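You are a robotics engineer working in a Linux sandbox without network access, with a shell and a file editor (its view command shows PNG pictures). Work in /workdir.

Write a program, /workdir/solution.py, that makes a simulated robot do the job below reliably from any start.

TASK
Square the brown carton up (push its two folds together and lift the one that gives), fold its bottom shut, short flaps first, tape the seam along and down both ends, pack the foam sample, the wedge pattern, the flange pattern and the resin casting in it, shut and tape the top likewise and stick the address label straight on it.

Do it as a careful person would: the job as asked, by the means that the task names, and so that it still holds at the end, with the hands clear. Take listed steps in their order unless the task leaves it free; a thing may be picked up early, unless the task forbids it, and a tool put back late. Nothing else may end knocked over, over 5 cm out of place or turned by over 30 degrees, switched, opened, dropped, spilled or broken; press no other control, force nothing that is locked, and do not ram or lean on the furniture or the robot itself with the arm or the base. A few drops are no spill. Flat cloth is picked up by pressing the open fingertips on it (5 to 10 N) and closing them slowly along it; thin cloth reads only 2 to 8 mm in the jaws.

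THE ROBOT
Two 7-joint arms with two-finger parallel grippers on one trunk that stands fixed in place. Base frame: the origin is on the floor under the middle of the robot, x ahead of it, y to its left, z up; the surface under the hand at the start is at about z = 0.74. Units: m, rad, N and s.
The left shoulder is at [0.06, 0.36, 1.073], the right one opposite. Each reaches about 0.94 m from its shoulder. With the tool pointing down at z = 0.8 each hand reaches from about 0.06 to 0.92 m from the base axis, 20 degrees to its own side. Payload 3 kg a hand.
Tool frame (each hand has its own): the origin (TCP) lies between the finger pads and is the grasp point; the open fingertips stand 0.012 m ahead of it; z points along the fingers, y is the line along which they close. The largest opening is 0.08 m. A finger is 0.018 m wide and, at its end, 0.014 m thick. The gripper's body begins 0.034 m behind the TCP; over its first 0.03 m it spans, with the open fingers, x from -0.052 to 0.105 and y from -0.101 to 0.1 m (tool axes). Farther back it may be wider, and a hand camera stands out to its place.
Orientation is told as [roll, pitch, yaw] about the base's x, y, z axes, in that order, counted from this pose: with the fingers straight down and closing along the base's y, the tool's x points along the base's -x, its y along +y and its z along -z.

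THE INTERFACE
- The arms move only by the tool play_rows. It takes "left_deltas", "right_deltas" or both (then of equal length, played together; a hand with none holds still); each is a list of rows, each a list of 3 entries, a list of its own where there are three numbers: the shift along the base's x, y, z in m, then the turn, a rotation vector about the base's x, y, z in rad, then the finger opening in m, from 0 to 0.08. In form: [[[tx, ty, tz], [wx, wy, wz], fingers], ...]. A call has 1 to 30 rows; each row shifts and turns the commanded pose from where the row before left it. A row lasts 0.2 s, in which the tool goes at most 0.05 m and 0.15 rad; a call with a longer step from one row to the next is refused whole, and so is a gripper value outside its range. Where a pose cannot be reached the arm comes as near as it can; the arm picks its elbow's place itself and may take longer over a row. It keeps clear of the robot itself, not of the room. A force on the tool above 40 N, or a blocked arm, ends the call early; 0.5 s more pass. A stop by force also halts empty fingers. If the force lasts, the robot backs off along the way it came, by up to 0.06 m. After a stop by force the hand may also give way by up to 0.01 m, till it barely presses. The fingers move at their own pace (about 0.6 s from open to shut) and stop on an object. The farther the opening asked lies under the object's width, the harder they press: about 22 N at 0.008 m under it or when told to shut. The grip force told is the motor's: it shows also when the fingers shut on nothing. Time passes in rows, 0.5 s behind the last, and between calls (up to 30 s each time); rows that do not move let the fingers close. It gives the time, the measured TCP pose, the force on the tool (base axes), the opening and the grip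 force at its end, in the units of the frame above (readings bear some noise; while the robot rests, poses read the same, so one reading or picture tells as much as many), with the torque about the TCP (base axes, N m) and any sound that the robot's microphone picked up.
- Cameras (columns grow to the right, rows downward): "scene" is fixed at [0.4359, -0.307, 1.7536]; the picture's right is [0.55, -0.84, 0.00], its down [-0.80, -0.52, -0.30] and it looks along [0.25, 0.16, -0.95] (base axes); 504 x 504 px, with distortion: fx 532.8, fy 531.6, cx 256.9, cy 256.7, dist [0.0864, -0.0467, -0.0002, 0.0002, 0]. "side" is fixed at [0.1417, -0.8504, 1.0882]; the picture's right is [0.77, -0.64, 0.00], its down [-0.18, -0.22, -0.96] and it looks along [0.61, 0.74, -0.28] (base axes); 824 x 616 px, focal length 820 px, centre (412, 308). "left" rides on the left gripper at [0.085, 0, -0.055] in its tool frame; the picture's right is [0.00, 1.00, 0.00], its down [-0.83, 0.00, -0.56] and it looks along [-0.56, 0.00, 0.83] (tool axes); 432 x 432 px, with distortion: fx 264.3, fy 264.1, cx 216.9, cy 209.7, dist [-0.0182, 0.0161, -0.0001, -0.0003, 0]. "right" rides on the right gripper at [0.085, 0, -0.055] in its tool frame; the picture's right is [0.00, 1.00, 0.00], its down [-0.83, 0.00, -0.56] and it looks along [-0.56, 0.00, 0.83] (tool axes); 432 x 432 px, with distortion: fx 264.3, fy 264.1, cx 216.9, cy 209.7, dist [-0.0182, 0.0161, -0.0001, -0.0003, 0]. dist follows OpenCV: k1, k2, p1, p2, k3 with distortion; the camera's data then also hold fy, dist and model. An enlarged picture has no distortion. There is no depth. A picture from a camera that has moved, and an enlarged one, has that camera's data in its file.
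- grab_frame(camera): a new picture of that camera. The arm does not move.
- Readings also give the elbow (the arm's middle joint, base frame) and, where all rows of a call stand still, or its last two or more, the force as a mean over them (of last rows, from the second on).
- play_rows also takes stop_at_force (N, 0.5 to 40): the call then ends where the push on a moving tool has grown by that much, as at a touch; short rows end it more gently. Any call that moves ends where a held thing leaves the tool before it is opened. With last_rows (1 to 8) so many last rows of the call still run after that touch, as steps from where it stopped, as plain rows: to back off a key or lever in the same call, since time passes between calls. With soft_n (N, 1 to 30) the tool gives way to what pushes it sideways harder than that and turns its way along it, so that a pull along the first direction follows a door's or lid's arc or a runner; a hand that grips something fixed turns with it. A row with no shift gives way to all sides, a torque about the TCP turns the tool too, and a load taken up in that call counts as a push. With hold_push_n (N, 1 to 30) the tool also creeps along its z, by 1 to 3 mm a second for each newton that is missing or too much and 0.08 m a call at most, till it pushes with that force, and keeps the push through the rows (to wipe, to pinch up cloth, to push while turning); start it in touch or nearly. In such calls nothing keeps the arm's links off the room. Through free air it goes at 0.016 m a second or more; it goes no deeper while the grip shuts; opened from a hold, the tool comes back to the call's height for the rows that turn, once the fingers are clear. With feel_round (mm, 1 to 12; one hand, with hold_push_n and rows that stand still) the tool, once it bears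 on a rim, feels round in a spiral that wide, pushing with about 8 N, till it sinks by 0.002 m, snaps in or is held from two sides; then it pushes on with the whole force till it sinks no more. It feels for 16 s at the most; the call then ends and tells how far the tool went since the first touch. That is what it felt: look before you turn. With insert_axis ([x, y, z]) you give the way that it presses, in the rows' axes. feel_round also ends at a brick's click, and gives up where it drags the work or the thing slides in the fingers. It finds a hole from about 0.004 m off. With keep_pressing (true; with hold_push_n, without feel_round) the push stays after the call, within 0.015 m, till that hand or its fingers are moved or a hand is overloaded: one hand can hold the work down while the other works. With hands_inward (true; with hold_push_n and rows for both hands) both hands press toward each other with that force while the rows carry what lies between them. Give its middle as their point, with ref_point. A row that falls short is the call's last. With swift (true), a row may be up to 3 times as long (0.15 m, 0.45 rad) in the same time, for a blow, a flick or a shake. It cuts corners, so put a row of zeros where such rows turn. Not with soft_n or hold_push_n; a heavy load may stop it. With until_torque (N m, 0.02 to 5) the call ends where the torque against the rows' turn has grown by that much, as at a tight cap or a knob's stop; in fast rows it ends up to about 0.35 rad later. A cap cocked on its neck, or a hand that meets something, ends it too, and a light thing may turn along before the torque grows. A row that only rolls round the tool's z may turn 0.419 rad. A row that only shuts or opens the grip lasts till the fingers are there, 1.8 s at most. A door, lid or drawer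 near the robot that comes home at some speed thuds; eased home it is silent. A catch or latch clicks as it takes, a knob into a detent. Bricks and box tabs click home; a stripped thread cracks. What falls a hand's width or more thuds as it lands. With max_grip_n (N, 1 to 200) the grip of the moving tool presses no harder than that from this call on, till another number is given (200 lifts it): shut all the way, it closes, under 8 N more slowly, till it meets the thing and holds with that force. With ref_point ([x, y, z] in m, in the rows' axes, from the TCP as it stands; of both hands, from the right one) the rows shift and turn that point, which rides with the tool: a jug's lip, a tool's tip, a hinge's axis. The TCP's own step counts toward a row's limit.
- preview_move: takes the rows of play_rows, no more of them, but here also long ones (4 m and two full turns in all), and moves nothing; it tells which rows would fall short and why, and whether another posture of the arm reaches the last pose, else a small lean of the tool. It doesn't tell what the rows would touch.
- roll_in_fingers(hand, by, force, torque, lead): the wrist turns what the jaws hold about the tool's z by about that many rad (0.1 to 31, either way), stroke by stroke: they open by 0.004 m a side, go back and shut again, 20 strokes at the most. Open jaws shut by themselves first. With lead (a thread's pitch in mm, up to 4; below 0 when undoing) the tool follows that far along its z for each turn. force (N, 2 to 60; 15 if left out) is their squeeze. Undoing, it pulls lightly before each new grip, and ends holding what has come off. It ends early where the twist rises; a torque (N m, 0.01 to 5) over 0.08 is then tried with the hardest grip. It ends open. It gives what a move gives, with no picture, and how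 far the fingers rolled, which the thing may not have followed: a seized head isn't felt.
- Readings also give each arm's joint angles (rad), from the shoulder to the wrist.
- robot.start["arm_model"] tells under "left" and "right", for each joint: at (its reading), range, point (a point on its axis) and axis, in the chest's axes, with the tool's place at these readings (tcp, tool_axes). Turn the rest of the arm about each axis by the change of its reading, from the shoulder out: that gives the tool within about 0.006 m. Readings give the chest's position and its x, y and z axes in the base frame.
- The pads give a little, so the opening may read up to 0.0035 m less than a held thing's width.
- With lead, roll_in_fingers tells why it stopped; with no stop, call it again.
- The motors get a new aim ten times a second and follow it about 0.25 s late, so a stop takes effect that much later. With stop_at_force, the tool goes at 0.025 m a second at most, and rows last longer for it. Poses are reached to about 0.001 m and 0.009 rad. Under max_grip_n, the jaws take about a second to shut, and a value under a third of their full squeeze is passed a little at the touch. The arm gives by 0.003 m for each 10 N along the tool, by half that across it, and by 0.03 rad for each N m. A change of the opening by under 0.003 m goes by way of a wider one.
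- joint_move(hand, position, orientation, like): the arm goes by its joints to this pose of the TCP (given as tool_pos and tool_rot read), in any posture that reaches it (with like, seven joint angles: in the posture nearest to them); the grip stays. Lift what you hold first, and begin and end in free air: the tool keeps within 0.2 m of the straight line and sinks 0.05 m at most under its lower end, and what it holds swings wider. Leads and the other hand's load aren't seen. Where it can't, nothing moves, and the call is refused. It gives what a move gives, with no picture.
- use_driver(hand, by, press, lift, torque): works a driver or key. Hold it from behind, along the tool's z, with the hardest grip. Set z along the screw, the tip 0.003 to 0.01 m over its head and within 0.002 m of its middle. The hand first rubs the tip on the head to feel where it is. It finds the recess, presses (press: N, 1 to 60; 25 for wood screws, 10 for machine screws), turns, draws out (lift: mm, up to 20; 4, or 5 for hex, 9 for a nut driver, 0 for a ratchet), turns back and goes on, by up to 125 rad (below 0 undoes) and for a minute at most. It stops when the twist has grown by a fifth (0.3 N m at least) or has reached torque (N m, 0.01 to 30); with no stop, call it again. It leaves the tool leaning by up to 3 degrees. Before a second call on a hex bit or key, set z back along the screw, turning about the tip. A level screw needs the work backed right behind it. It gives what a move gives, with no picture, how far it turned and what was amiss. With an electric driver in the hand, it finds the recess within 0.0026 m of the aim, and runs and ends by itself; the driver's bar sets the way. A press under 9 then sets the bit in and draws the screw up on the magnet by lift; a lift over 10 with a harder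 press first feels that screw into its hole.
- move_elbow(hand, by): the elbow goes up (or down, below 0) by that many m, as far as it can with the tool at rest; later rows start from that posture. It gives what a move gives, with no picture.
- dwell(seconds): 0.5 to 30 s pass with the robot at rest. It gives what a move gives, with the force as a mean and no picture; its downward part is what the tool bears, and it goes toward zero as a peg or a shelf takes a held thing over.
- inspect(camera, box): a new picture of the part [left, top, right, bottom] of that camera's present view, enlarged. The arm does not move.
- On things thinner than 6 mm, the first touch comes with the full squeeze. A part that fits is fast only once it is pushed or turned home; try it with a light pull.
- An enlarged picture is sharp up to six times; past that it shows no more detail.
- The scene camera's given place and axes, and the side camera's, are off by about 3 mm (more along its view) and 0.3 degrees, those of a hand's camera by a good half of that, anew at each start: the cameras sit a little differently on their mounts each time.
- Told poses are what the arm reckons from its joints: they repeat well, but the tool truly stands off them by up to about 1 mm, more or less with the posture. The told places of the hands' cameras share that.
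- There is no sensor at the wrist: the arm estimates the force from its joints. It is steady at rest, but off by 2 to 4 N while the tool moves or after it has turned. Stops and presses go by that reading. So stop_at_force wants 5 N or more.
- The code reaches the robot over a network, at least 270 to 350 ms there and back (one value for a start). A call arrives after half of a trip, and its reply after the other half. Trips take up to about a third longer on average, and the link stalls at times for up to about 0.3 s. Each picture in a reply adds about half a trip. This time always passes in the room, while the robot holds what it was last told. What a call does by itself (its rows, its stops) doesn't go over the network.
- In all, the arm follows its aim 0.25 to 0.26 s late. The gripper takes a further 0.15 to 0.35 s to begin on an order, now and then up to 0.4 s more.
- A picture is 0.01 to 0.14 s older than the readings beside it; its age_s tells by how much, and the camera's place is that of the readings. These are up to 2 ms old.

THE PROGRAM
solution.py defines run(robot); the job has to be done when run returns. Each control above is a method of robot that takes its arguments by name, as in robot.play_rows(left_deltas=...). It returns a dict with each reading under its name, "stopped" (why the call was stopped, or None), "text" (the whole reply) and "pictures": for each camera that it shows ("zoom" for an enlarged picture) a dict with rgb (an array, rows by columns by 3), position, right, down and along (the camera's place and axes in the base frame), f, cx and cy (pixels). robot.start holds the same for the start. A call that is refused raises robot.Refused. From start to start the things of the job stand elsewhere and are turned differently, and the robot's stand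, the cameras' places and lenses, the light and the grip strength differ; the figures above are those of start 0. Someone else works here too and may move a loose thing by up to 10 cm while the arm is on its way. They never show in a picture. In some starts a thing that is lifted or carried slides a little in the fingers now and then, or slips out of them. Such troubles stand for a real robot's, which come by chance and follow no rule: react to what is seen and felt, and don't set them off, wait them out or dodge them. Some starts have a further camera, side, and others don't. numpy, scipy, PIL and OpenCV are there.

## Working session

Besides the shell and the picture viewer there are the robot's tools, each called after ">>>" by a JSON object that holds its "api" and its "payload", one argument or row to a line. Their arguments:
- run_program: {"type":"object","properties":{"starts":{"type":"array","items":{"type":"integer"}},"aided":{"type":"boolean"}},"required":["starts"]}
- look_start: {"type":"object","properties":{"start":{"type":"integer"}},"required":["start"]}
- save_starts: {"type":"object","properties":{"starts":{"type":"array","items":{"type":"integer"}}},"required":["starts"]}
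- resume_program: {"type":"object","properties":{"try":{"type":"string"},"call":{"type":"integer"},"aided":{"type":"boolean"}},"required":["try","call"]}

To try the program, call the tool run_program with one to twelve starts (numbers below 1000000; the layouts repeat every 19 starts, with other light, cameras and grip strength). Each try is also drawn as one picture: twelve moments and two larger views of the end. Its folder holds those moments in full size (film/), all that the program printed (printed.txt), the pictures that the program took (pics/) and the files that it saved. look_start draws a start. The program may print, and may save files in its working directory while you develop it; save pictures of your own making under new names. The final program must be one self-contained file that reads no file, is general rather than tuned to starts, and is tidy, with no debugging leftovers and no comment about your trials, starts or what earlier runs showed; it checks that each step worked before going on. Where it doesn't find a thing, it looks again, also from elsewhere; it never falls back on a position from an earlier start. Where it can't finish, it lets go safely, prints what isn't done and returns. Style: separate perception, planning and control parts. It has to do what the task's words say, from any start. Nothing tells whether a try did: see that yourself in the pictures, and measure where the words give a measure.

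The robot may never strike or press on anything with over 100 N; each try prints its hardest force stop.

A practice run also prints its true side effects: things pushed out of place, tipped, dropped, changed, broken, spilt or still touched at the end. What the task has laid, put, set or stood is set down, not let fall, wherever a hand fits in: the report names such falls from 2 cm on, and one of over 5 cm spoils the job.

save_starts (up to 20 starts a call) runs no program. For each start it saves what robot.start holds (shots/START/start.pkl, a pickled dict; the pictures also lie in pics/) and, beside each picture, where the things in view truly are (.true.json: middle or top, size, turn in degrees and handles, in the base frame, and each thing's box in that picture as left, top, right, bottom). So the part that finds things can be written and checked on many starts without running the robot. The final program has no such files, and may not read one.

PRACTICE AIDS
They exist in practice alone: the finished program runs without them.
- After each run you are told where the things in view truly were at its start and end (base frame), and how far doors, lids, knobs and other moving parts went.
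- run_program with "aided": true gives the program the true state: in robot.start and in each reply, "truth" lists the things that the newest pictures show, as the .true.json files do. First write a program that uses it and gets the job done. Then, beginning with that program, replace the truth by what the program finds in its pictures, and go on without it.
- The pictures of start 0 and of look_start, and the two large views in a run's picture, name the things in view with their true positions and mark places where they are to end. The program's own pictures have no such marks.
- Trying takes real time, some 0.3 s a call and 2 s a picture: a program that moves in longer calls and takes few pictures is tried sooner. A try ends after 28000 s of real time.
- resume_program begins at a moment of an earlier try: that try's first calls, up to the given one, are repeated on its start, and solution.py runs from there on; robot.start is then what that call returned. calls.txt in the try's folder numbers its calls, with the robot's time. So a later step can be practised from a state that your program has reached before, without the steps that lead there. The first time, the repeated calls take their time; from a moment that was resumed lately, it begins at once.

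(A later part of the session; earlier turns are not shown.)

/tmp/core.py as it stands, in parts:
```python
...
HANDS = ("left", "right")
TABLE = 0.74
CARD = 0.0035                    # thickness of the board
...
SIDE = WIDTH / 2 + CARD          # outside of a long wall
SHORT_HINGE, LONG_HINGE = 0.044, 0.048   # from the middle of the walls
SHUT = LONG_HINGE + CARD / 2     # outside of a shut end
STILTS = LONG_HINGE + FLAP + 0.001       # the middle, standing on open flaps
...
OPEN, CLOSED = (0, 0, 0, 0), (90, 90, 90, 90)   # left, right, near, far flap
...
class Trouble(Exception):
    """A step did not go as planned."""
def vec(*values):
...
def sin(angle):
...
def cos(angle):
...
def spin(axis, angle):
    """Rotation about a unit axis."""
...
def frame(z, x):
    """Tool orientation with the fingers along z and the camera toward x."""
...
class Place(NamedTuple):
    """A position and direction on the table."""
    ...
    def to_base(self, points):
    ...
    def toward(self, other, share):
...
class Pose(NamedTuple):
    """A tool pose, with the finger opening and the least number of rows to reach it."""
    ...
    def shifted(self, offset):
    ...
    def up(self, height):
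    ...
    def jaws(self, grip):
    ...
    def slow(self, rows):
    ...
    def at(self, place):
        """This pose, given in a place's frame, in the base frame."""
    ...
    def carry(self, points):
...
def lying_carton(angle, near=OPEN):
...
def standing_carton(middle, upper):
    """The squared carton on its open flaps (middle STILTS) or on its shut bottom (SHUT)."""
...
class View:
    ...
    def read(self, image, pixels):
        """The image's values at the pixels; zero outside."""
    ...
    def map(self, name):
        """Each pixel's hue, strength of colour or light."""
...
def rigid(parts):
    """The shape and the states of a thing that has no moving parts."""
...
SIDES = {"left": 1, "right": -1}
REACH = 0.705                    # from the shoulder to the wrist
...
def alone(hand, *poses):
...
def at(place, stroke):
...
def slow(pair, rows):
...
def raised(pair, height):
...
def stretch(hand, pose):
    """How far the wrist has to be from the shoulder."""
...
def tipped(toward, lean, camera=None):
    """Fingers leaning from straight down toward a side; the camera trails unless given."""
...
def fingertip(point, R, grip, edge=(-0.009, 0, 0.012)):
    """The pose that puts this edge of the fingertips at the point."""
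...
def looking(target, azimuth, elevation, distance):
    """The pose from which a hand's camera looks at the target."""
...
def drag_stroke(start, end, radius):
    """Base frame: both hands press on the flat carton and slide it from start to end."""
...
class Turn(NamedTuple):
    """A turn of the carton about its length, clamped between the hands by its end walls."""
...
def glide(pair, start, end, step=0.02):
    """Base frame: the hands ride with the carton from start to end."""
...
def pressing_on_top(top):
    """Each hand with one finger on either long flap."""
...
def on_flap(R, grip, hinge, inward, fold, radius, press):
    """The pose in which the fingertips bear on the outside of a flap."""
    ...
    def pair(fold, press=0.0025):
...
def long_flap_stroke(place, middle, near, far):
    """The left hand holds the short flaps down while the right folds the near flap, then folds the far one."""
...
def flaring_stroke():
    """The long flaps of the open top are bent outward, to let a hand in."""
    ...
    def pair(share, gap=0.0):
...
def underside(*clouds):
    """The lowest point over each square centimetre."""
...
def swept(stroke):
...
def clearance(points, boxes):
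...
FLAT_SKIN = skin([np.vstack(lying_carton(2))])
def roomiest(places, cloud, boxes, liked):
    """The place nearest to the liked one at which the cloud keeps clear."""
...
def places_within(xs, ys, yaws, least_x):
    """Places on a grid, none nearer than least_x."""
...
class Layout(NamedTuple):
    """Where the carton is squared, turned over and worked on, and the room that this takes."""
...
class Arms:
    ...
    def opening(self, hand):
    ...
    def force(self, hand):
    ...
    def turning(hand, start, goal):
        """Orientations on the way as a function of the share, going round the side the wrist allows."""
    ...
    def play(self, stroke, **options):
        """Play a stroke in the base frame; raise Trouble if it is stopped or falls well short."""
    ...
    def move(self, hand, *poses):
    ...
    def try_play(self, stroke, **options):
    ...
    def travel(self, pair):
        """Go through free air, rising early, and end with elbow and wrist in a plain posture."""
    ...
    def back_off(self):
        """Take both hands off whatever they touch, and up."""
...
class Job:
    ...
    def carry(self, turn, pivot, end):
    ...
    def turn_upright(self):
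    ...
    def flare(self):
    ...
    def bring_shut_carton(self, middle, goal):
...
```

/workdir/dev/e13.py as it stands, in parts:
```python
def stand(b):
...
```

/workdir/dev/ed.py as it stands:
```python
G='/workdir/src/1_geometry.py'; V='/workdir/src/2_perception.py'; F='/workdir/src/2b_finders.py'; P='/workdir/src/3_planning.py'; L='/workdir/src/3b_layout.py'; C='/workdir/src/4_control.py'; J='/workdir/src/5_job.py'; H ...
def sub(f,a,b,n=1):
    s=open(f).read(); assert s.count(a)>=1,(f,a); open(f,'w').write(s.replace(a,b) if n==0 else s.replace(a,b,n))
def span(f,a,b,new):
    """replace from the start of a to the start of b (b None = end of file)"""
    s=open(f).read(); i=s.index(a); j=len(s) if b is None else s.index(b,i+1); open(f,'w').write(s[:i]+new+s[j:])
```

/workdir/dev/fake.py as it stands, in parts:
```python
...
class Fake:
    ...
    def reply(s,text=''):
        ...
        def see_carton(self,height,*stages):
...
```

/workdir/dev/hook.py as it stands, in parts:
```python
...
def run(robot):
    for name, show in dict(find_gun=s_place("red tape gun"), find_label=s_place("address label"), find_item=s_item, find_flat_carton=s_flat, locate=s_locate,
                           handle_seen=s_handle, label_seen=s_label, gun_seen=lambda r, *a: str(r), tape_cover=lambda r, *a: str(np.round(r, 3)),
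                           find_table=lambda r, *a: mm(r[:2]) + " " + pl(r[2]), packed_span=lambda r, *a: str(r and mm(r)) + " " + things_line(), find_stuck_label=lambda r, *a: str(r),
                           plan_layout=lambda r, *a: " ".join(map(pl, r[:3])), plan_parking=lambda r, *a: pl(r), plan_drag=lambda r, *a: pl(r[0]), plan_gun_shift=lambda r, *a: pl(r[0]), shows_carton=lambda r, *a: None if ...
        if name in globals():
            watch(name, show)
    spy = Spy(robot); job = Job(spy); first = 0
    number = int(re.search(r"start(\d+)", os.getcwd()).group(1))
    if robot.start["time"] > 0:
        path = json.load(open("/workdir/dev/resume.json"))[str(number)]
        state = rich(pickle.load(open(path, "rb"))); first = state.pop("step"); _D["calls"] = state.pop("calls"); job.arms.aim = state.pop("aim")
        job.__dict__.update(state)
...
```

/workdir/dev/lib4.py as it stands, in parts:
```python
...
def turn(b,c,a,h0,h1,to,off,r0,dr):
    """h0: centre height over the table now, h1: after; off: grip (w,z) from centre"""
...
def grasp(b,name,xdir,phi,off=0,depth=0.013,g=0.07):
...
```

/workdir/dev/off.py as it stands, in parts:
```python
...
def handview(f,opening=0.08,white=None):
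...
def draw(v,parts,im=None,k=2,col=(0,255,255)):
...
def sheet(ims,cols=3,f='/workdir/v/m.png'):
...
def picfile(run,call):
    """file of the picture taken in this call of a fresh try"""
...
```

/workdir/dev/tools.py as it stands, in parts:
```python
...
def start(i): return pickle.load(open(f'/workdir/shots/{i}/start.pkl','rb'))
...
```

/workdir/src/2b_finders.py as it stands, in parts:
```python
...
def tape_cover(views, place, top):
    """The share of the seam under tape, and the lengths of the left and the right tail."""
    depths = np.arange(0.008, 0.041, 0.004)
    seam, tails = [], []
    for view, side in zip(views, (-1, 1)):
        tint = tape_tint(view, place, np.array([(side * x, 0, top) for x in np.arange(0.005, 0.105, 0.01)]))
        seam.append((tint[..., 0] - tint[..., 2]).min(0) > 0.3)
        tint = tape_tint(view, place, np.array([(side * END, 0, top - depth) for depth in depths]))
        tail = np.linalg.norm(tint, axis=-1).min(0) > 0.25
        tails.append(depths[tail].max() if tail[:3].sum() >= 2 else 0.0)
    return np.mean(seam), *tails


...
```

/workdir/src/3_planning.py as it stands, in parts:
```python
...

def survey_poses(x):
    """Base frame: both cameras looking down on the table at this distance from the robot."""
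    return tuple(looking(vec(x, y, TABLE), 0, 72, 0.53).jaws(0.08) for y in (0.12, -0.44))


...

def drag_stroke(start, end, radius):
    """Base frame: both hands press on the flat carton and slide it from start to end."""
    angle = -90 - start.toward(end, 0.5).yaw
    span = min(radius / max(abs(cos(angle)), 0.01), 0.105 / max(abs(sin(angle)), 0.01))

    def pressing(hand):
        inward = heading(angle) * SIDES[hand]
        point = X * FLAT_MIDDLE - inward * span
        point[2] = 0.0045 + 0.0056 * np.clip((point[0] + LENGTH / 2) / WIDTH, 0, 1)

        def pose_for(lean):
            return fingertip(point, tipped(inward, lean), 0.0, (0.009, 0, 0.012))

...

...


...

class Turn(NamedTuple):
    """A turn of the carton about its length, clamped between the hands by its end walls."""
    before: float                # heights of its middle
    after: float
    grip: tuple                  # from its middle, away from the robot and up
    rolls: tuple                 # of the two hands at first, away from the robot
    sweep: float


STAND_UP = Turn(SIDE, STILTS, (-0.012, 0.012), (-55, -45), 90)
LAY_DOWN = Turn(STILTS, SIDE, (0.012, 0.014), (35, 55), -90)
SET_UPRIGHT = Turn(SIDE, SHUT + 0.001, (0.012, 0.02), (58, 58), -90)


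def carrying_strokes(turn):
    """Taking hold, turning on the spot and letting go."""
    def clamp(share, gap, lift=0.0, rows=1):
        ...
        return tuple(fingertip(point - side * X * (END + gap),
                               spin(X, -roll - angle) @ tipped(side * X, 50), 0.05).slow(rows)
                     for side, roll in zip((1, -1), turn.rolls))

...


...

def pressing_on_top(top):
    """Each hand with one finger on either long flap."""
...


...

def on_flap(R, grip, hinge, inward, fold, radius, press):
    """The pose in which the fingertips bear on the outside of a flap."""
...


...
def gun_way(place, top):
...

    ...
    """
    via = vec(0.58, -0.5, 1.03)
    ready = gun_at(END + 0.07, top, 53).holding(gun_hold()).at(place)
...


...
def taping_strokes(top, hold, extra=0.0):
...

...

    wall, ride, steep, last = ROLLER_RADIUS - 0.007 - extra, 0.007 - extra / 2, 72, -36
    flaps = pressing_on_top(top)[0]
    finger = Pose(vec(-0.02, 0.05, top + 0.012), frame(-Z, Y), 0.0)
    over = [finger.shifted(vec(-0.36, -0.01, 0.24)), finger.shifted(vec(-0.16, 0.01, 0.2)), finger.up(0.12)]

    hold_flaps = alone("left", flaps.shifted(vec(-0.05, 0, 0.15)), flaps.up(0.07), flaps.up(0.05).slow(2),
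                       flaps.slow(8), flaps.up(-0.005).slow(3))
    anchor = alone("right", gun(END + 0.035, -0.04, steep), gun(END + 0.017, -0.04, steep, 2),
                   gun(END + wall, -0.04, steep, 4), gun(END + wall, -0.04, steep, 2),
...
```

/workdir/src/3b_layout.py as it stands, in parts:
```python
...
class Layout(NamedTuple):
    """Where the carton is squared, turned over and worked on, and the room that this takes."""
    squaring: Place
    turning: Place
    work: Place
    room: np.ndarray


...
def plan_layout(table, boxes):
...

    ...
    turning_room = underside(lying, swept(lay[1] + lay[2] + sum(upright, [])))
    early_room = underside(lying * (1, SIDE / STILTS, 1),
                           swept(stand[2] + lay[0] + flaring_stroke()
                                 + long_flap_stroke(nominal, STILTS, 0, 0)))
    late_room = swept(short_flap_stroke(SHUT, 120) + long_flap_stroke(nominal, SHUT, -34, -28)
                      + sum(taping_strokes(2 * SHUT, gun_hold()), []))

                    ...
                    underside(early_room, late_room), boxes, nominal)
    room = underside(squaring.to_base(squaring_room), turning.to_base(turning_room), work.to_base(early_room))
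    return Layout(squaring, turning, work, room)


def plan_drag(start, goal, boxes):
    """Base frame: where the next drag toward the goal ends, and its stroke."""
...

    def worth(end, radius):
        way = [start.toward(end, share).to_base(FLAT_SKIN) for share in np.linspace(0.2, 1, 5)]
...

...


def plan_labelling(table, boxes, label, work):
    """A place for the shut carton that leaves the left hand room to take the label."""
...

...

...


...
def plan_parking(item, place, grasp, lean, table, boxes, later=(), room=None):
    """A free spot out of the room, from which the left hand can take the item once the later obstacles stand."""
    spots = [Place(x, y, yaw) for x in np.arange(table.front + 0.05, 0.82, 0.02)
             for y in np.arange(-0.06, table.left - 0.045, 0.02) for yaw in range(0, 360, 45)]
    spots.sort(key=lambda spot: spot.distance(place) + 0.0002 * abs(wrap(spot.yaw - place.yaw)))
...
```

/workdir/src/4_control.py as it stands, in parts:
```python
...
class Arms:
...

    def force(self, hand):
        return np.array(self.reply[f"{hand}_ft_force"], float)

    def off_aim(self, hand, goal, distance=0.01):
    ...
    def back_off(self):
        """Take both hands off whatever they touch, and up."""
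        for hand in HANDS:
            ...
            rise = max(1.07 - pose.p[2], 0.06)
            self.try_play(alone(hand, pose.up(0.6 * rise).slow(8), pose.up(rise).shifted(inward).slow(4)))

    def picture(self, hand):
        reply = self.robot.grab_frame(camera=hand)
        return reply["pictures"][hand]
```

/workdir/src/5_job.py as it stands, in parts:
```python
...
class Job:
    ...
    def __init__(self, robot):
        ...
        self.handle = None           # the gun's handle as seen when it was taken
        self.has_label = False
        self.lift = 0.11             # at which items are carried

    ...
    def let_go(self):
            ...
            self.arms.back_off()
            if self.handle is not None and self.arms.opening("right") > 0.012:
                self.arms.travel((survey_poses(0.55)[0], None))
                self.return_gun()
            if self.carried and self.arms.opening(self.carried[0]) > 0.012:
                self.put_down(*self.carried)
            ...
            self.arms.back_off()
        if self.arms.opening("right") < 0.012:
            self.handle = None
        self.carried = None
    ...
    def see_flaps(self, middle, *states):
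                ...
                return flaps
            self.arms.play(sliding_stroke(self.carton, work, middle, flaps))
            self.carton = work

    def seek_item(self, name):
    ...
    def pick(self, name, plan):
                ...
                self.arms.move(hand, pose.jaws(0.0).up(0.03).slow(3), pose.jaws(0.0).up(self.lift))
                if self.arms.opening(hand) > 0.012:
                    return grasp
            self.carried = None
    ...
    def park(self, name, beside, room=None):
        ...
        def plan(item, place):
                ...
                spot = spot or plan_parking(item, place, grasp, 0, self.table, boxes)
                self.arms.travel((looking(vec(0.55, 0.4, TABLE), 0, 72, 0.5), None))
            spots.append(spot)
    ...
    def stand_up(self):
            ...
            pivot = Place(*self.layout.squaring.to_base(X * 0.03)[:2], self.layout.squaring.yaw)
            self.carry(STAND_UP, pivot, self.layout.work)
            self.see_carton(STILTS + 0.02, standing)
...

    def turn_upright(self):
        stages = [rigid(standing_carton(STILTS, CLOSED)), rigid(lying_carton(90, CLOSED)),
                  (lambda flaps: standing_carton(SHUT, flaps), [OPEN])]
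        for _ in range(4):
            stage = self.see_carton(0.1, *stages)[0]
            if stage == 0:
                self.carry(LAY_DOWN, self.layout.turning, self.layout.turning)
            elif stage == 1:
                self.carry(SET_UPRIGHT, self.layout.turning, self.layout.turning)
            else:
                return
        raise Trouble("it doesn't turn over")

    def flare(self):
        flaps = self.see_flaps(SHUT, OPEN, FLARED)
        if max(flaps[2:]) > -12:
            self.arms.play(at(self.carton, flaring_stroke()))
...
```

```bash
cd /workdir; cat /tmp/dry.sh; cat build.sh; cat dev/fake.py | head -80
```

```text
cd /workdir; (python3 dev/fake.py n 0 1 2 3 4 5 6 7 8 9 > /tmp/a.txt 2>&1 &  python3 dev/fake.py n 10 11 12 13 14 15 16 17 18 > /tmp/b.txt 2>&1; wait)
cat /tmp/a.txt /tmp/b.txt | grep -v "All done" | sed -e 's/np.float64//g' -e 's/calls.*cpu/cpu/' -e "s/[' ]\+/ /g" -e 's/make_room/mr/g' -e 's/turn_upright/tu/g' -e 's/park\/pick//g' -e 's/ pattern//g' -e 's/feeder/F/g' -e 's/0\.\([0-9]\{3\}\)/\1/g' | cut -c1-320
#!/bin/bash
# build.sh [dev [extra.py]]
cd /workdir
cat src/1_geometry.py src/2_perception.py src/2b_finders.py src/3_planning.py src/3b_layout.py src/4_control.py src/5_job.py > /tmp/core.py
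if [ "$1" = dev ]; then cat /tmp/core.py dev/hook.py $2 > solution.py; elif [ "$1" = final ]; then cp /tmp/core.py solution.py; fi
python3 -m py_compile /tmp/core.py solution.py
"""kinematic dry run: perception stubbed with the expected values"""
exec(open('/workdir/dev/off.py').read())
import tools, inspect
KIN=tools.KIN; LAY=pickle.load(open('/workdir/dev/layouts.pkl','rb'))
class Fake:
    class Refused(Exception): pass
    def __init__(s,i):
        st=tools.start(i); s.q={h:np.array(st[h+'_joint angles']) for h in HANDS}; s.t=0; s.notes={}; s.calls=0
        s.cmd={h:KIN[h].fk(s.q[h])[:2] for h in HANDS}; s.w={h:0.08 for h in HANDS}; s.hold={h:0 for h in HANDS}; s.start=s.reply(); s.poses=[]
    def reply(s,text=''):
        r={'stopped':None,'text':text+'heard: rip\n','time':s.t}
        for h in HANDS:
            p,R=s.cmd[h]; r[h+'_tool_pos']=p; r[h+'_tool_rot']=Rotation.from_matrix(R@DOWN).as_euler('xyz'); r[h+'_gripper_width']=max(s.w[h],s.hold[h]); r[h+'_joint angles']=s.q[h]; r[h+'_ft_force']=np.zeros(3)
        return r
    def where(s):
        f=sys._getframe(); n=[]
        while f:
            if isinstance(f.f_locals.get('self'),Job): n.append(f.f_code.co_name)
            f=f.f_back
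        return '/'.join(x for x in n[::-1] if x not in('run','attempt','<lambda>'))
    def play_rows(s,**kw):
        s.calls+=1; w=s.where()
        for h in HANDS:
            rows=kw.get(h+'_deltas')
            if not rows: continue
            n=len(rows); assert n<=30
            for k,(d,r,g) in enumerate(rows):
                assert np.linalg.norm(d)<=0.05 and np.linalg.norm(r)<=0.15 and 0<=g<=0.08,(w,d,r,g)
                p,R=s.cmd[h]; p=p+d; R=Rotation.from_rotvec(r).as_matrix()@R; s.cmd[h]=p,R; s.w[h]=g
                if KINEMATICS:
                    s.q[h],e,a=KIN[h].ik(p,R,s.q[h],it=25)
                    if e+0.2*a>0.004:
                        key=w+' '+h[0]; s.notes[key]=max(s.notes.get(key,(0,)),(round(e+0.2*a,3),s.calls,k,str(np.round(p,2)),str(np.round(s.q[h],1))))
                s.poses.append((w,h,Pose(p,R,g)))
        s.t+=n*0.2+0.85; return s.reply()
    def move_elbow(s,**k): return s.reply()
    def joint_move(s,hand,position,orientation,like):
        p=np.array(position); R=Rotation.from_euler('xyz',orientation).as_matrix()@DOWN
        s.q[hand],e,a=KIN[hand].ik(p,R,like,it=100); s.cmd[hand]=p,R; s.t+=4; s.notes['jm']=s.notes.get('jm',0)+1
        if e+0.2*a>0.004: s.notes['JM '+s.where()+hand]=e
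        return s.reply()
def dry(i,verbose=False):
    L=LAY[i]; robot=Fake(i); G=globals(); W={'angle':2,'flaps':np.zeros(4),'stage':0,'taped':False}
    class J(Job):
        def look(self,*hands): robot.t+=0.6*len(hands or HANDS); return [type('V',(),{'hide':lambda *a,**k:0})()]*len(hands or HANDS)
        def still_there(self,angle): self.look(); W['next']=sys._getframe(1).f_locals.get('lift') is not None; return True
        def see_carton(self,height,*stages):
            self.arms.travel(carton_view_poses(self.carton,height)); self.look(); w=robot.where(); k=W[w]=W.get(w,-1)+1
            if 'square_up' in w: return 0,vec(68 if W.get('next') else 2),None
            if 'stand_up' in w: return (1,vec(68),None) if k==0 else (0,vec(*OPEN),None)
            if 'fold' in w: return 0,vec(*[stages[0][1][j] for j in(0,1,3)][k%3]),None
            if 'flare' in w: return 0,vec(*(OPEN,OPEN,FLARED)[min(k,2)]),None
            if 'turn_up' in w: return k,None,None
            if 'flare' in w: return 0,vec(*(OPEN,FLARED)[k]),None
            if 'taped' in w: return 0,None,k%2
            return 0,vec(*CLOSED),None
        def pick(self,name,plan):
            for h in HANDS: robot.hold[h]=self.items[name][0].width
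            if verbose: print('  pick',name,vec(*self.items[name][1]))
            g=Job.pick(self,name,plan)
            if g is None or g.room<0.004: robot.notes['grasp '+name+robot.where()]=g and round(g.room,3)
            return g
        def put_down(self,hand,pose): robot.notes['parked']=robot.notes.get('parked','')+hand[0]; Job.put_down(self,hand,pose)
        def take_gun(self): robot.hold['right']=0.022; Job.take_gun(self)
    G.update(find_flat_carton=lambda *a:Found(Place(*L['carton']),vec(2),1),find_gun=lambda *a:Place(L['gun'][0],L['gun'][1],wrap(L['gun'][2])),find_label=lambda *a:Place(*L['label']),
      find_item=lambda v,item,near=None,area=None:Found(near or Place(*L['items'][[n for n in ITEMS if ITEMS[n] is item][0]]),(),1),find_table=lambda *a:Table(*L['table'][:2],Place(0.755,-.377,-12) if i==5 else Place(XE[i]+0.46,-0.3,0)),
      handle_at=lambda *a:1,handle_seen=lambda *a:np.zeros(3),gun_seen=lambda *a:None,tape_cover=lambda v,*a:(v,.04,.04),locate=lambda v,c,s,st,near,**k:Found(near,st[0],1),packed_span=lambda *a:(0,0.03) if 'stow' in robot.poses[-40][0] else None,
      label_seen=lambda *a:label_hold(),find_stuck_label=lambda *a:vec(0,0,0))
    t0=time.process_time(); j=J(robot); j.run()
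    gaps={}
    boxes=dict(zip(['board']*7+['feeder','gun','gun','gun'],[None]*11)); fx=j.fixtures(); groups={'board':fx[:-5],'feeder':fx[-5:-3],'gun':fx[-3:]}
    for w,h,P in robot.poses:
        pts=P.carry(hand_skin()[::2])
        if pts[:,2].min()>1.1: continue
        for n,b in groups.items():
            if (n=='gun' and '_gun' in w) or (n=='gun' and 'lay_tape' in w) or(n=='feeder' and 'take_label' in w): continue
            c=clearance(pts,b)
            if c<0.01: k=n+':'+w.split('/')[0]+h[0]; gaps[k]=min(gaps.get(k,1),round(float(c),3))
    f=lambda p:'%.3f,%.3f,%d'%tuple(p)
    print(i,'t%.0f calls %d cpu %.0f'%(robot.t,robot.calls,time.process_time()-t0),'S',f(j.layout.squaring),'M',f(j.layout.turning),'W',f(j.layout.work),'L',f(j.carton),gaps,{k:v for k,v in robot.notes.items() if not isinstance(v,tuple)})
```

```bash
cd /workdir; ./build.sh; cat > /tmp/a.py <<'E'
exec(open('/workdir/dev/off.py').read())
r='045_start9'
ims=[draw(handview(picfile(r,c)),None,k=1) for c in (105,107,113,115)]
sheet(ims,4)
E
python3 /tmp/a.py; grep -nE "gun|GUN" runs/045_start9/log.txt | head -20 | cut -c1-170; grep -n "TROUBLE" runs/045_start9/log.txt | cut -c1-150
```

```text
5:[6 6] FIND_GUN 506,-689,9.7 - cpu1.6
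90:[81 219]   tape/take_gun/see_gun/travel 15  r533,-685,969 F-2,-1,0 w80 q0.2,0.3,-0.8,2.1,0.3,0.9,-1.0
91:[82 219] FIND_GUN 506,-690,9.9 d1.3,-1.4,-0.1 cpu0.1
92:[83 221]   tape/take_gun 4  r544,-683,850 F-2,-2,1 w80 q0.1,0.5,-0.7,2.1,0.5,0.7,-1.1
93:[85 226]   tape/take_gun 12  r563,-680,768 F-0,-1,1 w22 q-0.0,0.7,-0.5,2.0,0.6,0.6,-1.2
95:[87 228]   tape/take_gun 7  r563,-680,869 F-3,-1,-4 w22 q0.1,0.5,-0.7,2.0,0.5,0.7,-1.1
100:[90 237] TROUBLE the tape gun is not in the hand
111:[104 268]   tape/take_gun/see_gun/travel 15  r535,-686,970 F-2,-1,0 w80 q-0.2,0.2,-0.4,2.1,0.1,0.9,-0.9
112:[105 268] FIND_GUN None - cpu0.1
113:[106 272]   tape/take_gun/see_gun/travel 8  r556,-580,1186 F0,-1,1 w80 q-0.1,0.1,-0.3,1.6,-0.1,1.7,-0.4
114:[107 272] FIND_GUN 400,-548,-144.4 d11.6,6.4,178.6 cpu0.8
115:[108 274]   tape/take_gun/see_gun/travel 2  r557,-580,1187 F-2,-0,2 w80 q-0.1,0.1,-0.3,1.6,-0.1,1.7,-0.4
116:[109 274] FIND_GUN 400,-547,-144.4 d12.0,6.5,178.6 cpu0.8
117:[109 274] PLAN_GUN_SHIFT 440,-627,-104.4 cpu0.5
118:[110 284]   tape/take_gun 30  r436,-620,784 F-4,-1,-2 w22 q-0.4,0.4,-0.2,2.5,0.2,0.3,-2.0
119:[111 287]   tape/take_gun 10  r440,-627,933 F-1,-2,-1 w45 q-0.3,-0.0,-0.3,2.5,-0.0,0.7,-1.9
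120:[112 292]   tape/take_gun/see_gun/travel 23  r434,-654,968 F-1,1,2 w80 q-0.5,-0.1,-0.2,2.4,-0.0,0.8,1.2
121:[113 292] FIND_GUN 436,-639,76.1 d-0.8,1.9,0.1 cpu0.1
122:[114 298]   tape/take_gun/see_gun/travel 23  r443,-613,969 F-1,-1,-0 w80 q-0.3,-0.1,-0.3,2.5,-0.1,0.8,-1.9
123:[115 298] FIND_GUN 438,-640,75.7 d1.3,0.8,-0.3 cpu0.1
100:[90 237] TROUBLE the tape gun is not in the hand
157:[145 396] TROUBLE the tape is not on all the way
198:[189 517] TROUBLE the tape is not on all the way
223:[217 587] TROUBLE a pose is out of reach
237:[234 623] TROUBLE a pose is out of reach
275:[276 722] TROUBLE stopped in row 11 (left hand): the held thing left the tool; the commanded pose is now the measured one
300:[299 778] TROUBLE there was no room to take it
375:[379 975] TROUBLE stopped in row 30 (right hand): the force on the tool passed its limit at 40 N (the readings are from after the stop); the comma
398:[406 1029] TROUBLE can't see the tape gun
422:[434 1080] TROUBLE can't see the tape gun
447:[463 1133] TROUBLE can't see the tape gun
```

View /workdir/v/m.png

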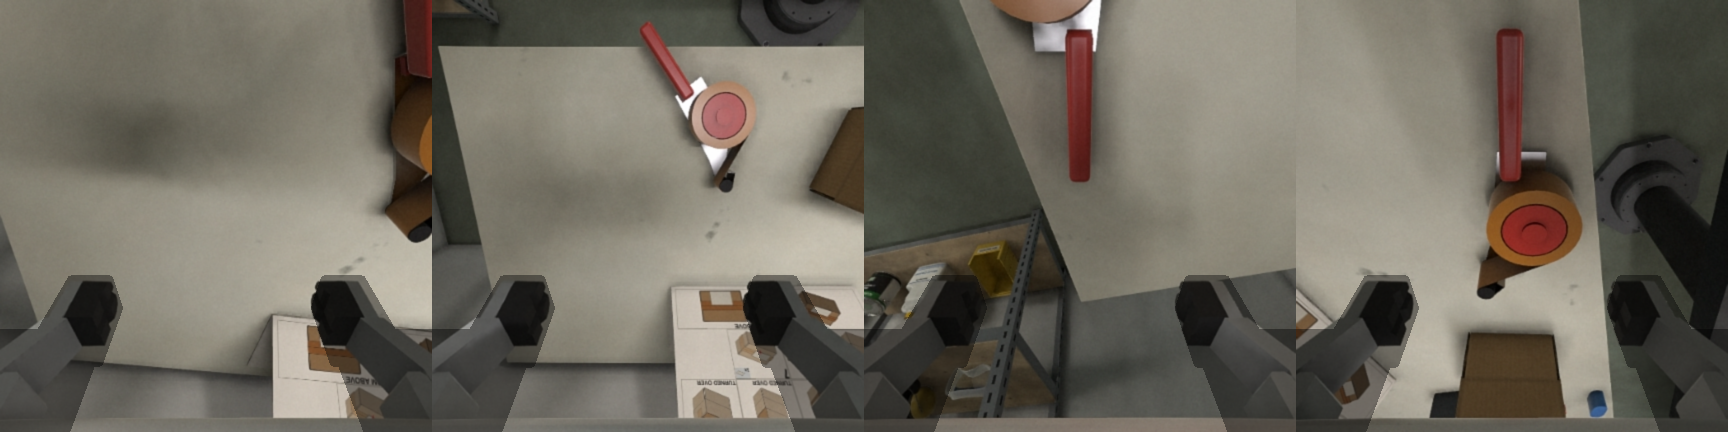

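```bash
cd /workdir; cat > /tmp/e.py <<'E'
exec(open('/workdir/dev/ed.py').read())
# 1 turn_upright
span(J,'    def turn_upright(self):','    def flare(self):','''    def turn_upright(self):
        """Bottom up and upright, the carton has the same outline, so it must be seen lying in between."""
        lying = rigid(lying_carton(90, CLOSED))
        for _ in range(4):
            standing = standing_carton(SHUT, OPEN) if self.laid_down else standing_carton(STILTS, CLOSED)
            if self.see_carton(0.1, rigid(standing), lying)[0] == 1:
                self.laid_down = True
                self.carry(SET_UPRIGHT, self.layout.turning, self.layout.turning)
            elif self.laid_down:
                return
            else:
                self.bring_shut_carton(STILTS, self.layout.landing)
                self.carry(LAY_DOWN, self.layout.turning, self.layout.turning)
        raise Trouble("it doesn't turn over")

''')
sub(J,"        self.has_label = False\n        self.lift","        self.laid_down = self.has_label = False\n        self.lift")
sub(J,"self.carry(STAND_UP, pivot, self.layout.work)","self.carry(STAND_UP, pivot, self.layout.landing)")
# 2 pressing
span(P,'def pressing_on_top(top):','def on_flap(','''def pressing_on_top(top, fold=90):
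    """Each hand with one finger on either long flap."""
    radius = 0.066
    return tuple(fingertip(vec(-side * 0.09, 0, top + radius * cos(fold)), tipped(side * X, 33),
                           2 * (SIDE - radius * sin(fold)), (0.009, 0, 0.012)) for side in (1, -1))


def pressing_down(top):
    """The fingers close in step with the long flaps, so that they don't rub and shift the carton."""
    first = pressing_on_top(top, 42)
    return [raised(first, 0.08), raised(first, 0.02)] + [slow(pressing_on_top(top, fold), 2) for fold in range(42, 91, 12)]


def sliding_stroke(start, end, middle, flaps):
    """Base frame: the standing carton is slid by pressing on its folded top, or else by its near flap."""
    if min(flaps[2:]) > 25:
        down = pressing_down(middle + SHUT)
        pressed = raised(down[-1], -0.003)
        take, leave = at(start, down + [pressed]), [pressed] + down[::-1]
        pressed = slow(pressed, 1)
    else:
        along = Z * cos(flaps[2]) + Y * sin(flaps[2])
        pose = Pose(vec(0, CARD / 2 - SIDE, middle + LONG_HINGE) + along * 0.068, frame(-along, X), 0.06)
        pressed = None, pose.jaws(0.0)
        take = alone("left", LEFT_ASIDE) + at(start, alone(
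            "right", pose.up(0.09), pose.shifted(along * 0.035).slow(2), pose.slow(3), pressed[1].slow(5)))
        leave = alone("right", pressed[1].slow(2), pose.slow(4), pose.shifted(along * 0.04), pose.up(0.1))
    return take + glide(pressed, start, end, 0.01) + at(end, leave)


''')
sub(P,'''def survey_poses(x):''','''LEFT_ASIDE = looking(vec(0.55, 0.4, TABLE), 0, 72, 0.5)


def survey_poses(x):''')
sub(J,"self.arms.travel((looking(vec(0.55, 0.4, TABLE), 0, 72, 0.5), None))","self.arms.travel((LEFT_ASIDE, None))")
sub(P,'''    flaps = pressing_on_top(top)[0]
''','''    down = [pair[0] for pair in pressing_down(top)]
    flaps = down[-1]
''')
span(P,'    hold_flaps = alone(','    anchor = ','''    hold_flaps = alone("left", down[0].shifted(vec(-0.05, 0, 0.03)), *down[1:], flaps.up(-0.005).slow(3))
''')
# 3
sub(F,"min(0) > 0.25\n","min(0) > 0.14\n")
# 4
span(P,'class Turn(','def carrying_strokes','''class Turn(NamedTuple):
    """A turn of the carton about its length, clamped between the hands by its end walls."""
    before: float                # heights of its middle
    after: float
    grip: tuple                  # from its middle, away from the robot and up
    roll: float                  # of the hands at first, away from the robot
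    sweep: float


STAND_UP = Turn(SIDE, STILTS, (-0.012, 0.012), -45, 90)
LAY_DOWN = Turn(STILTS, SIDE, (0.0, 0.015), 55, -90)
SET_UPRIGHT = Turn(SIDE, SHUT + 0.001, (0.012, 0.02), 58, -90)


''')
sub(P,'''spin(X, -roll - angle) @ tipped(side * X, 50), 0.05).slow(rows)
                     for side, roll in zip((1, -1), turn.rolls))''','''spin(X, -turn.roll - angle) @ tipped(side * X, 50), 0.05).slow(rows)
                     for side in (1, -1))''')
sub(L,'''    """Where the carton is squared, turned over and worked on, and the room that this takes."""
    squaring: Place
    turning: Place
    work: Place
''','''    """Where the carton is squared, turned over, clamped bottom up and worked on, and the room that this takes."""
    squaring: Place
    turning: Place
    landing: Place
    work: Place
''')
span(L,'    early_room = underside(','    late_room =','''    footprint = lying * (1, SIDE / STILTS, 1)
    landing_room = underside(footprint, swept(stand[2] + lay[0]))
    early_room = underside(footprint, swept(flaring_stroke() + long_flap_stroke(nominal, STILTS, 0, 0)))
''')
span(L,'    room = underside(squaring.to_base','def plan_drag','''    landing = work
    if clearance(work.to_base(landing_room), boxes) < 0.012:
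        landing = roomiest(places_within((0.515, 0.611), (-0.27, -0.13), (-97, -104), table.front + 0.095),
                           landing_room, boxes, work)
    room = underside(squaring.to_base(squaring_room), turning.to_base(turning_room),
                     landing.to_base(landing_room), work.to_base(early_room))
    return Layout(squaring, turning, landing, work, room)


''')
# 5
sub(P,'''def drag_stroke(start, end, radius):''','''def drag_stroke(start, end, radius, skew):''')
sub(P,"    angle = -90 - start.toward(end, 0.5).yaw\n","    angle = skew - 90 - start.toward(end, 0.5).yaw\n")
span(L,'    def worth(end, radius):','def plan_labelling','''    def on_the_way(end):
        way = [start.toward(end, share).to_base(FLAT_SKIN) for share in np.linspace(0.2, 1, 5)]
        return min(clearance(np.vstack(way), boxes), 0.01)

    def worth(end, radius, skew):
        stroke = drag_stroke(start, end, radius, skew)
        stretched = max(stretch(hand, pose) for pair in stroke for hand, pose in zip(HANDS, pair))
        return (on_the_way(end) + min(clearance(swept(stroke[::3]), boxes), 0.01) - max(stretched - REACH, 0)
                + 0.02 * radius - 0.00005 * abs(skew))

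    ends = sorted(ends, key=on_the_way, reverse=True)[:4]
    best = max(itertools.product(ends, (0.165, 0.14, 0.115), (0, 20, -20)), key=lambda option: worth(*option))
    return best[0], drag_stroke(start, *best)


''')
# 6
sub(L,'''             for y in np.arange(-0.06, table.left - 0.045, 0.02) for yaw in range(0, 360, 45)]''','''             for y in np.arange(-0.06, leftmost, 0.02) for yaw in range(0, 360, 45)]''')
sub(L,'''    spots = [Place(x, y, yaw) for x in np.arange(table.front + 0.05''','''    leftmost = table.left - 0.045 if grasp.hand == "left" else 0.17
    spots = [Place(x, y, yaw) for x in np.arange(table.front + 0.05''')
sub(C,'''pose.up(rise).shifted(inward).slow(4)))
''','''pose.up(rise).shifted(inward).slow(4)))
        for hand in HANDS:
            crowding = 0.3 - (self.aim["left"].p[1] - self.aim["right"].p[1])
            if crowding > 0:
                self.try_play(alone(hand, self.aim[hand].shifted(Y * SIDES[hand] * min(crowding, 0.15))))
''')
sub(C,'"""Take both hands off whatever they touch, and up."""','"""Take both hands off whatever they touch, up and apart."""')
sub(C,'''    def force(self, hand):
        return np.array(self.reply[f"{hand}_ft_force"], float)
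''','''    def holds(self, hand):
        """Whether the fingers grip something thicker than card."""
        return self.opening(hand) > 0.012 and self.reply[f"{hand}_grip_force"] > 3
''')
# 7
sub(J,'''            self.arms.play(sliding_stroke(self.carton, work, middle, flaps))
            self.carton = work
''','''            if not self.arms.try_play(sliding_stroke(self.carton, work, middle, flaps)):
                self.arms.move("right", self.arms.aim["right"].jaws(0.06).slow(4))
                self.arms.back_off()
            self.carton = work
''')
sub(J,'if self.handle is not None and self.arms.opening("right") > 0.012:','if self.handle is not None and self.arms.holds("right"):')
sub(J,'if self.carried and self.arms.opening(self.carried[0]) > 0.012:','if self.carried and self.arms.holds(self.carried[0]):')
sub(J,'''        if self.arms.opening("right") < 0.012:
            self.handle = None''','''        if not self.arms.holds("right"):
            self.handle = None''')
sub(J,'''                if self.arms.opening(hand) > 0.012:
                    return grasp''','''                if self.arms.holds(hand):
                    return grasp''')
sub(P,"via = vec(0.58, -0.5, 1.03)","via = vec(0.61, -0.5, 0.96)")
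sub(H,'" ".join(map(pl, r[:3]))','" ".join(map(pl, r[:4]))')
E
python3 /tmp/e.py; grep -n "\.force(" src/*; sed -i "s/'M',f(j.layout.turning),/'M',f(j.layout.turning),'N',f(j.layout.landing),/; s/if 'turn_up' in w: return k,None,None/if 'turn_up' in w and 'shut' not in w: return k%2,None,None/; s/r\[h+'_ft_force'\]=np.zeros(3)/r[h+'_ft_force']=np.zeros(3); r[h+'_grip_force']=22/" dev/fake.py; ./build.sh; time bash /tmp/dry.sh
```

```text
0 t665 cpu 11 S 560,-210,-92 M 555,-165,-97 N 560,-135,-104 W 580,-120,-107 L 575,-285,-100 {} { parked : lll }
1 t643 cpu 9 S 510,-195,-99 M 560,-180,-97 N 545,-150,-104 W 580,-120,-107 L 580,-120,-107 { F:mrl : 008} { parked : ll }
2 t677 cpu 15 S 530,-240,-92 M 505,-285,-97 N 530,-135,-97 W 565,-135,-107 L 530,-300,-100 { F:mrl : 009} { parked : lll }
3 t649 cpu 14 S 605,-240,-92 M 560,-210,-97 N 580,-120,-107 W 580,-120,-107 L 575,-150,-100 { F:mrl : 005} { parked : lll , grasp foam samplemr/ : (001)}
4 t637 cpu 13 S 605,-240,-92 M 575,-210,-97 N 580,-120,-107 W 580,-120,-107 L 575,-150,-100 {} { parked : ll }
5 t666 cpu 10 S 560,-270,-92 M 485,-285,-97 N 590,-270,-104 W 565,-135,-107 L 545,-180,-100 { F:packl : 0.01} { parked : ll }
6 t667 cpu 14 S 500,-240,-92 M 500,-180,-97 N 530,-135,-104 W 565,-105,-107 L 560,-180,-100 {} { parked : lll }
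7 t628 cpu 11 S 605,-240,-92 M 575,-210,-97 N 580,-120,-107 W 580,-120,-107 L 580,-120,-107 {} { parked : ll }
8 t632 cpu 10 S 610,-240,-92 M 605,-210,-97 N 605,-120,-107 W 605,-120,-107 L 605,-120,-107 {} { parked : ll }
9 t669 cpu 13 S 515,-240,-92 M 500,-270,-97 N 515,-135,-97 W 565,-135,-107 L 560,-165,-100 { F:mrl : -001} { parked : lll , grasp foam samplemr/ : (-002)}
10 t641 cpu 8 S 610,-240,-92 M 605,-210,-97 N 605,-120,-107 W 605,-120,-107 L 605,-120,-107 { F:mrr : 008} { parked : lr }
11 t678 cpu 16 S 605,-240,-92 M 575,-210,-97 N 580,-120,-107 W 580,-120,-107 L 560,-255,-100 {} { parked : lll }
12 t688 cpu 12 S 605,-225,-92 M 545,-210,-97 N 545,-135,-104 W 580,-120,-107 L 530,-225,-100 { F:mrl : 007} { parked : ll }
13 t656 cpu 16 S 575,-270,-92 M 515,-240,-97 N 560,-135,-97 W 565,-120,-107 L 565,-120,-107 {} { parked : lll }
14 t671 cpu 12 S 610,-240,-92 M 605,-210,-97 N 605,-120,-107 W 605,-120,-107 L 610,-150,-100 {} { parked : lrl , grasp wedgemr/ : (0.0)}
15 t697 cpu 20 S 605,-225,-99 M 560,-210,-97 N 560,-135,-97 W 580,-120,-107 L 580,-120,-107 { F:mrl : 009} { parked : lllrl }
16 t657 cpu 8 S 610,-240,-92 M 605,-210,-97 N 605,-120,-107 W 605,-120,-107 L 610,-180,-100 {} { parked : lll }
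17 t653 cpu 8 S 545,-240,-92 M 485,-225,-97 N 515,-135,-97 W 565,-135,-107 L 545,-225,-100 {} { parked : ll }
18 t641 cpu 9 S 560,-195,-99 M 560,-210,-97 N 575,-135,-104 W 580,-120,-107 L 580,-120,-107 {} { parked : l }
real	2m1.384s
user	3m48.191s
sys	0m0.292s
```

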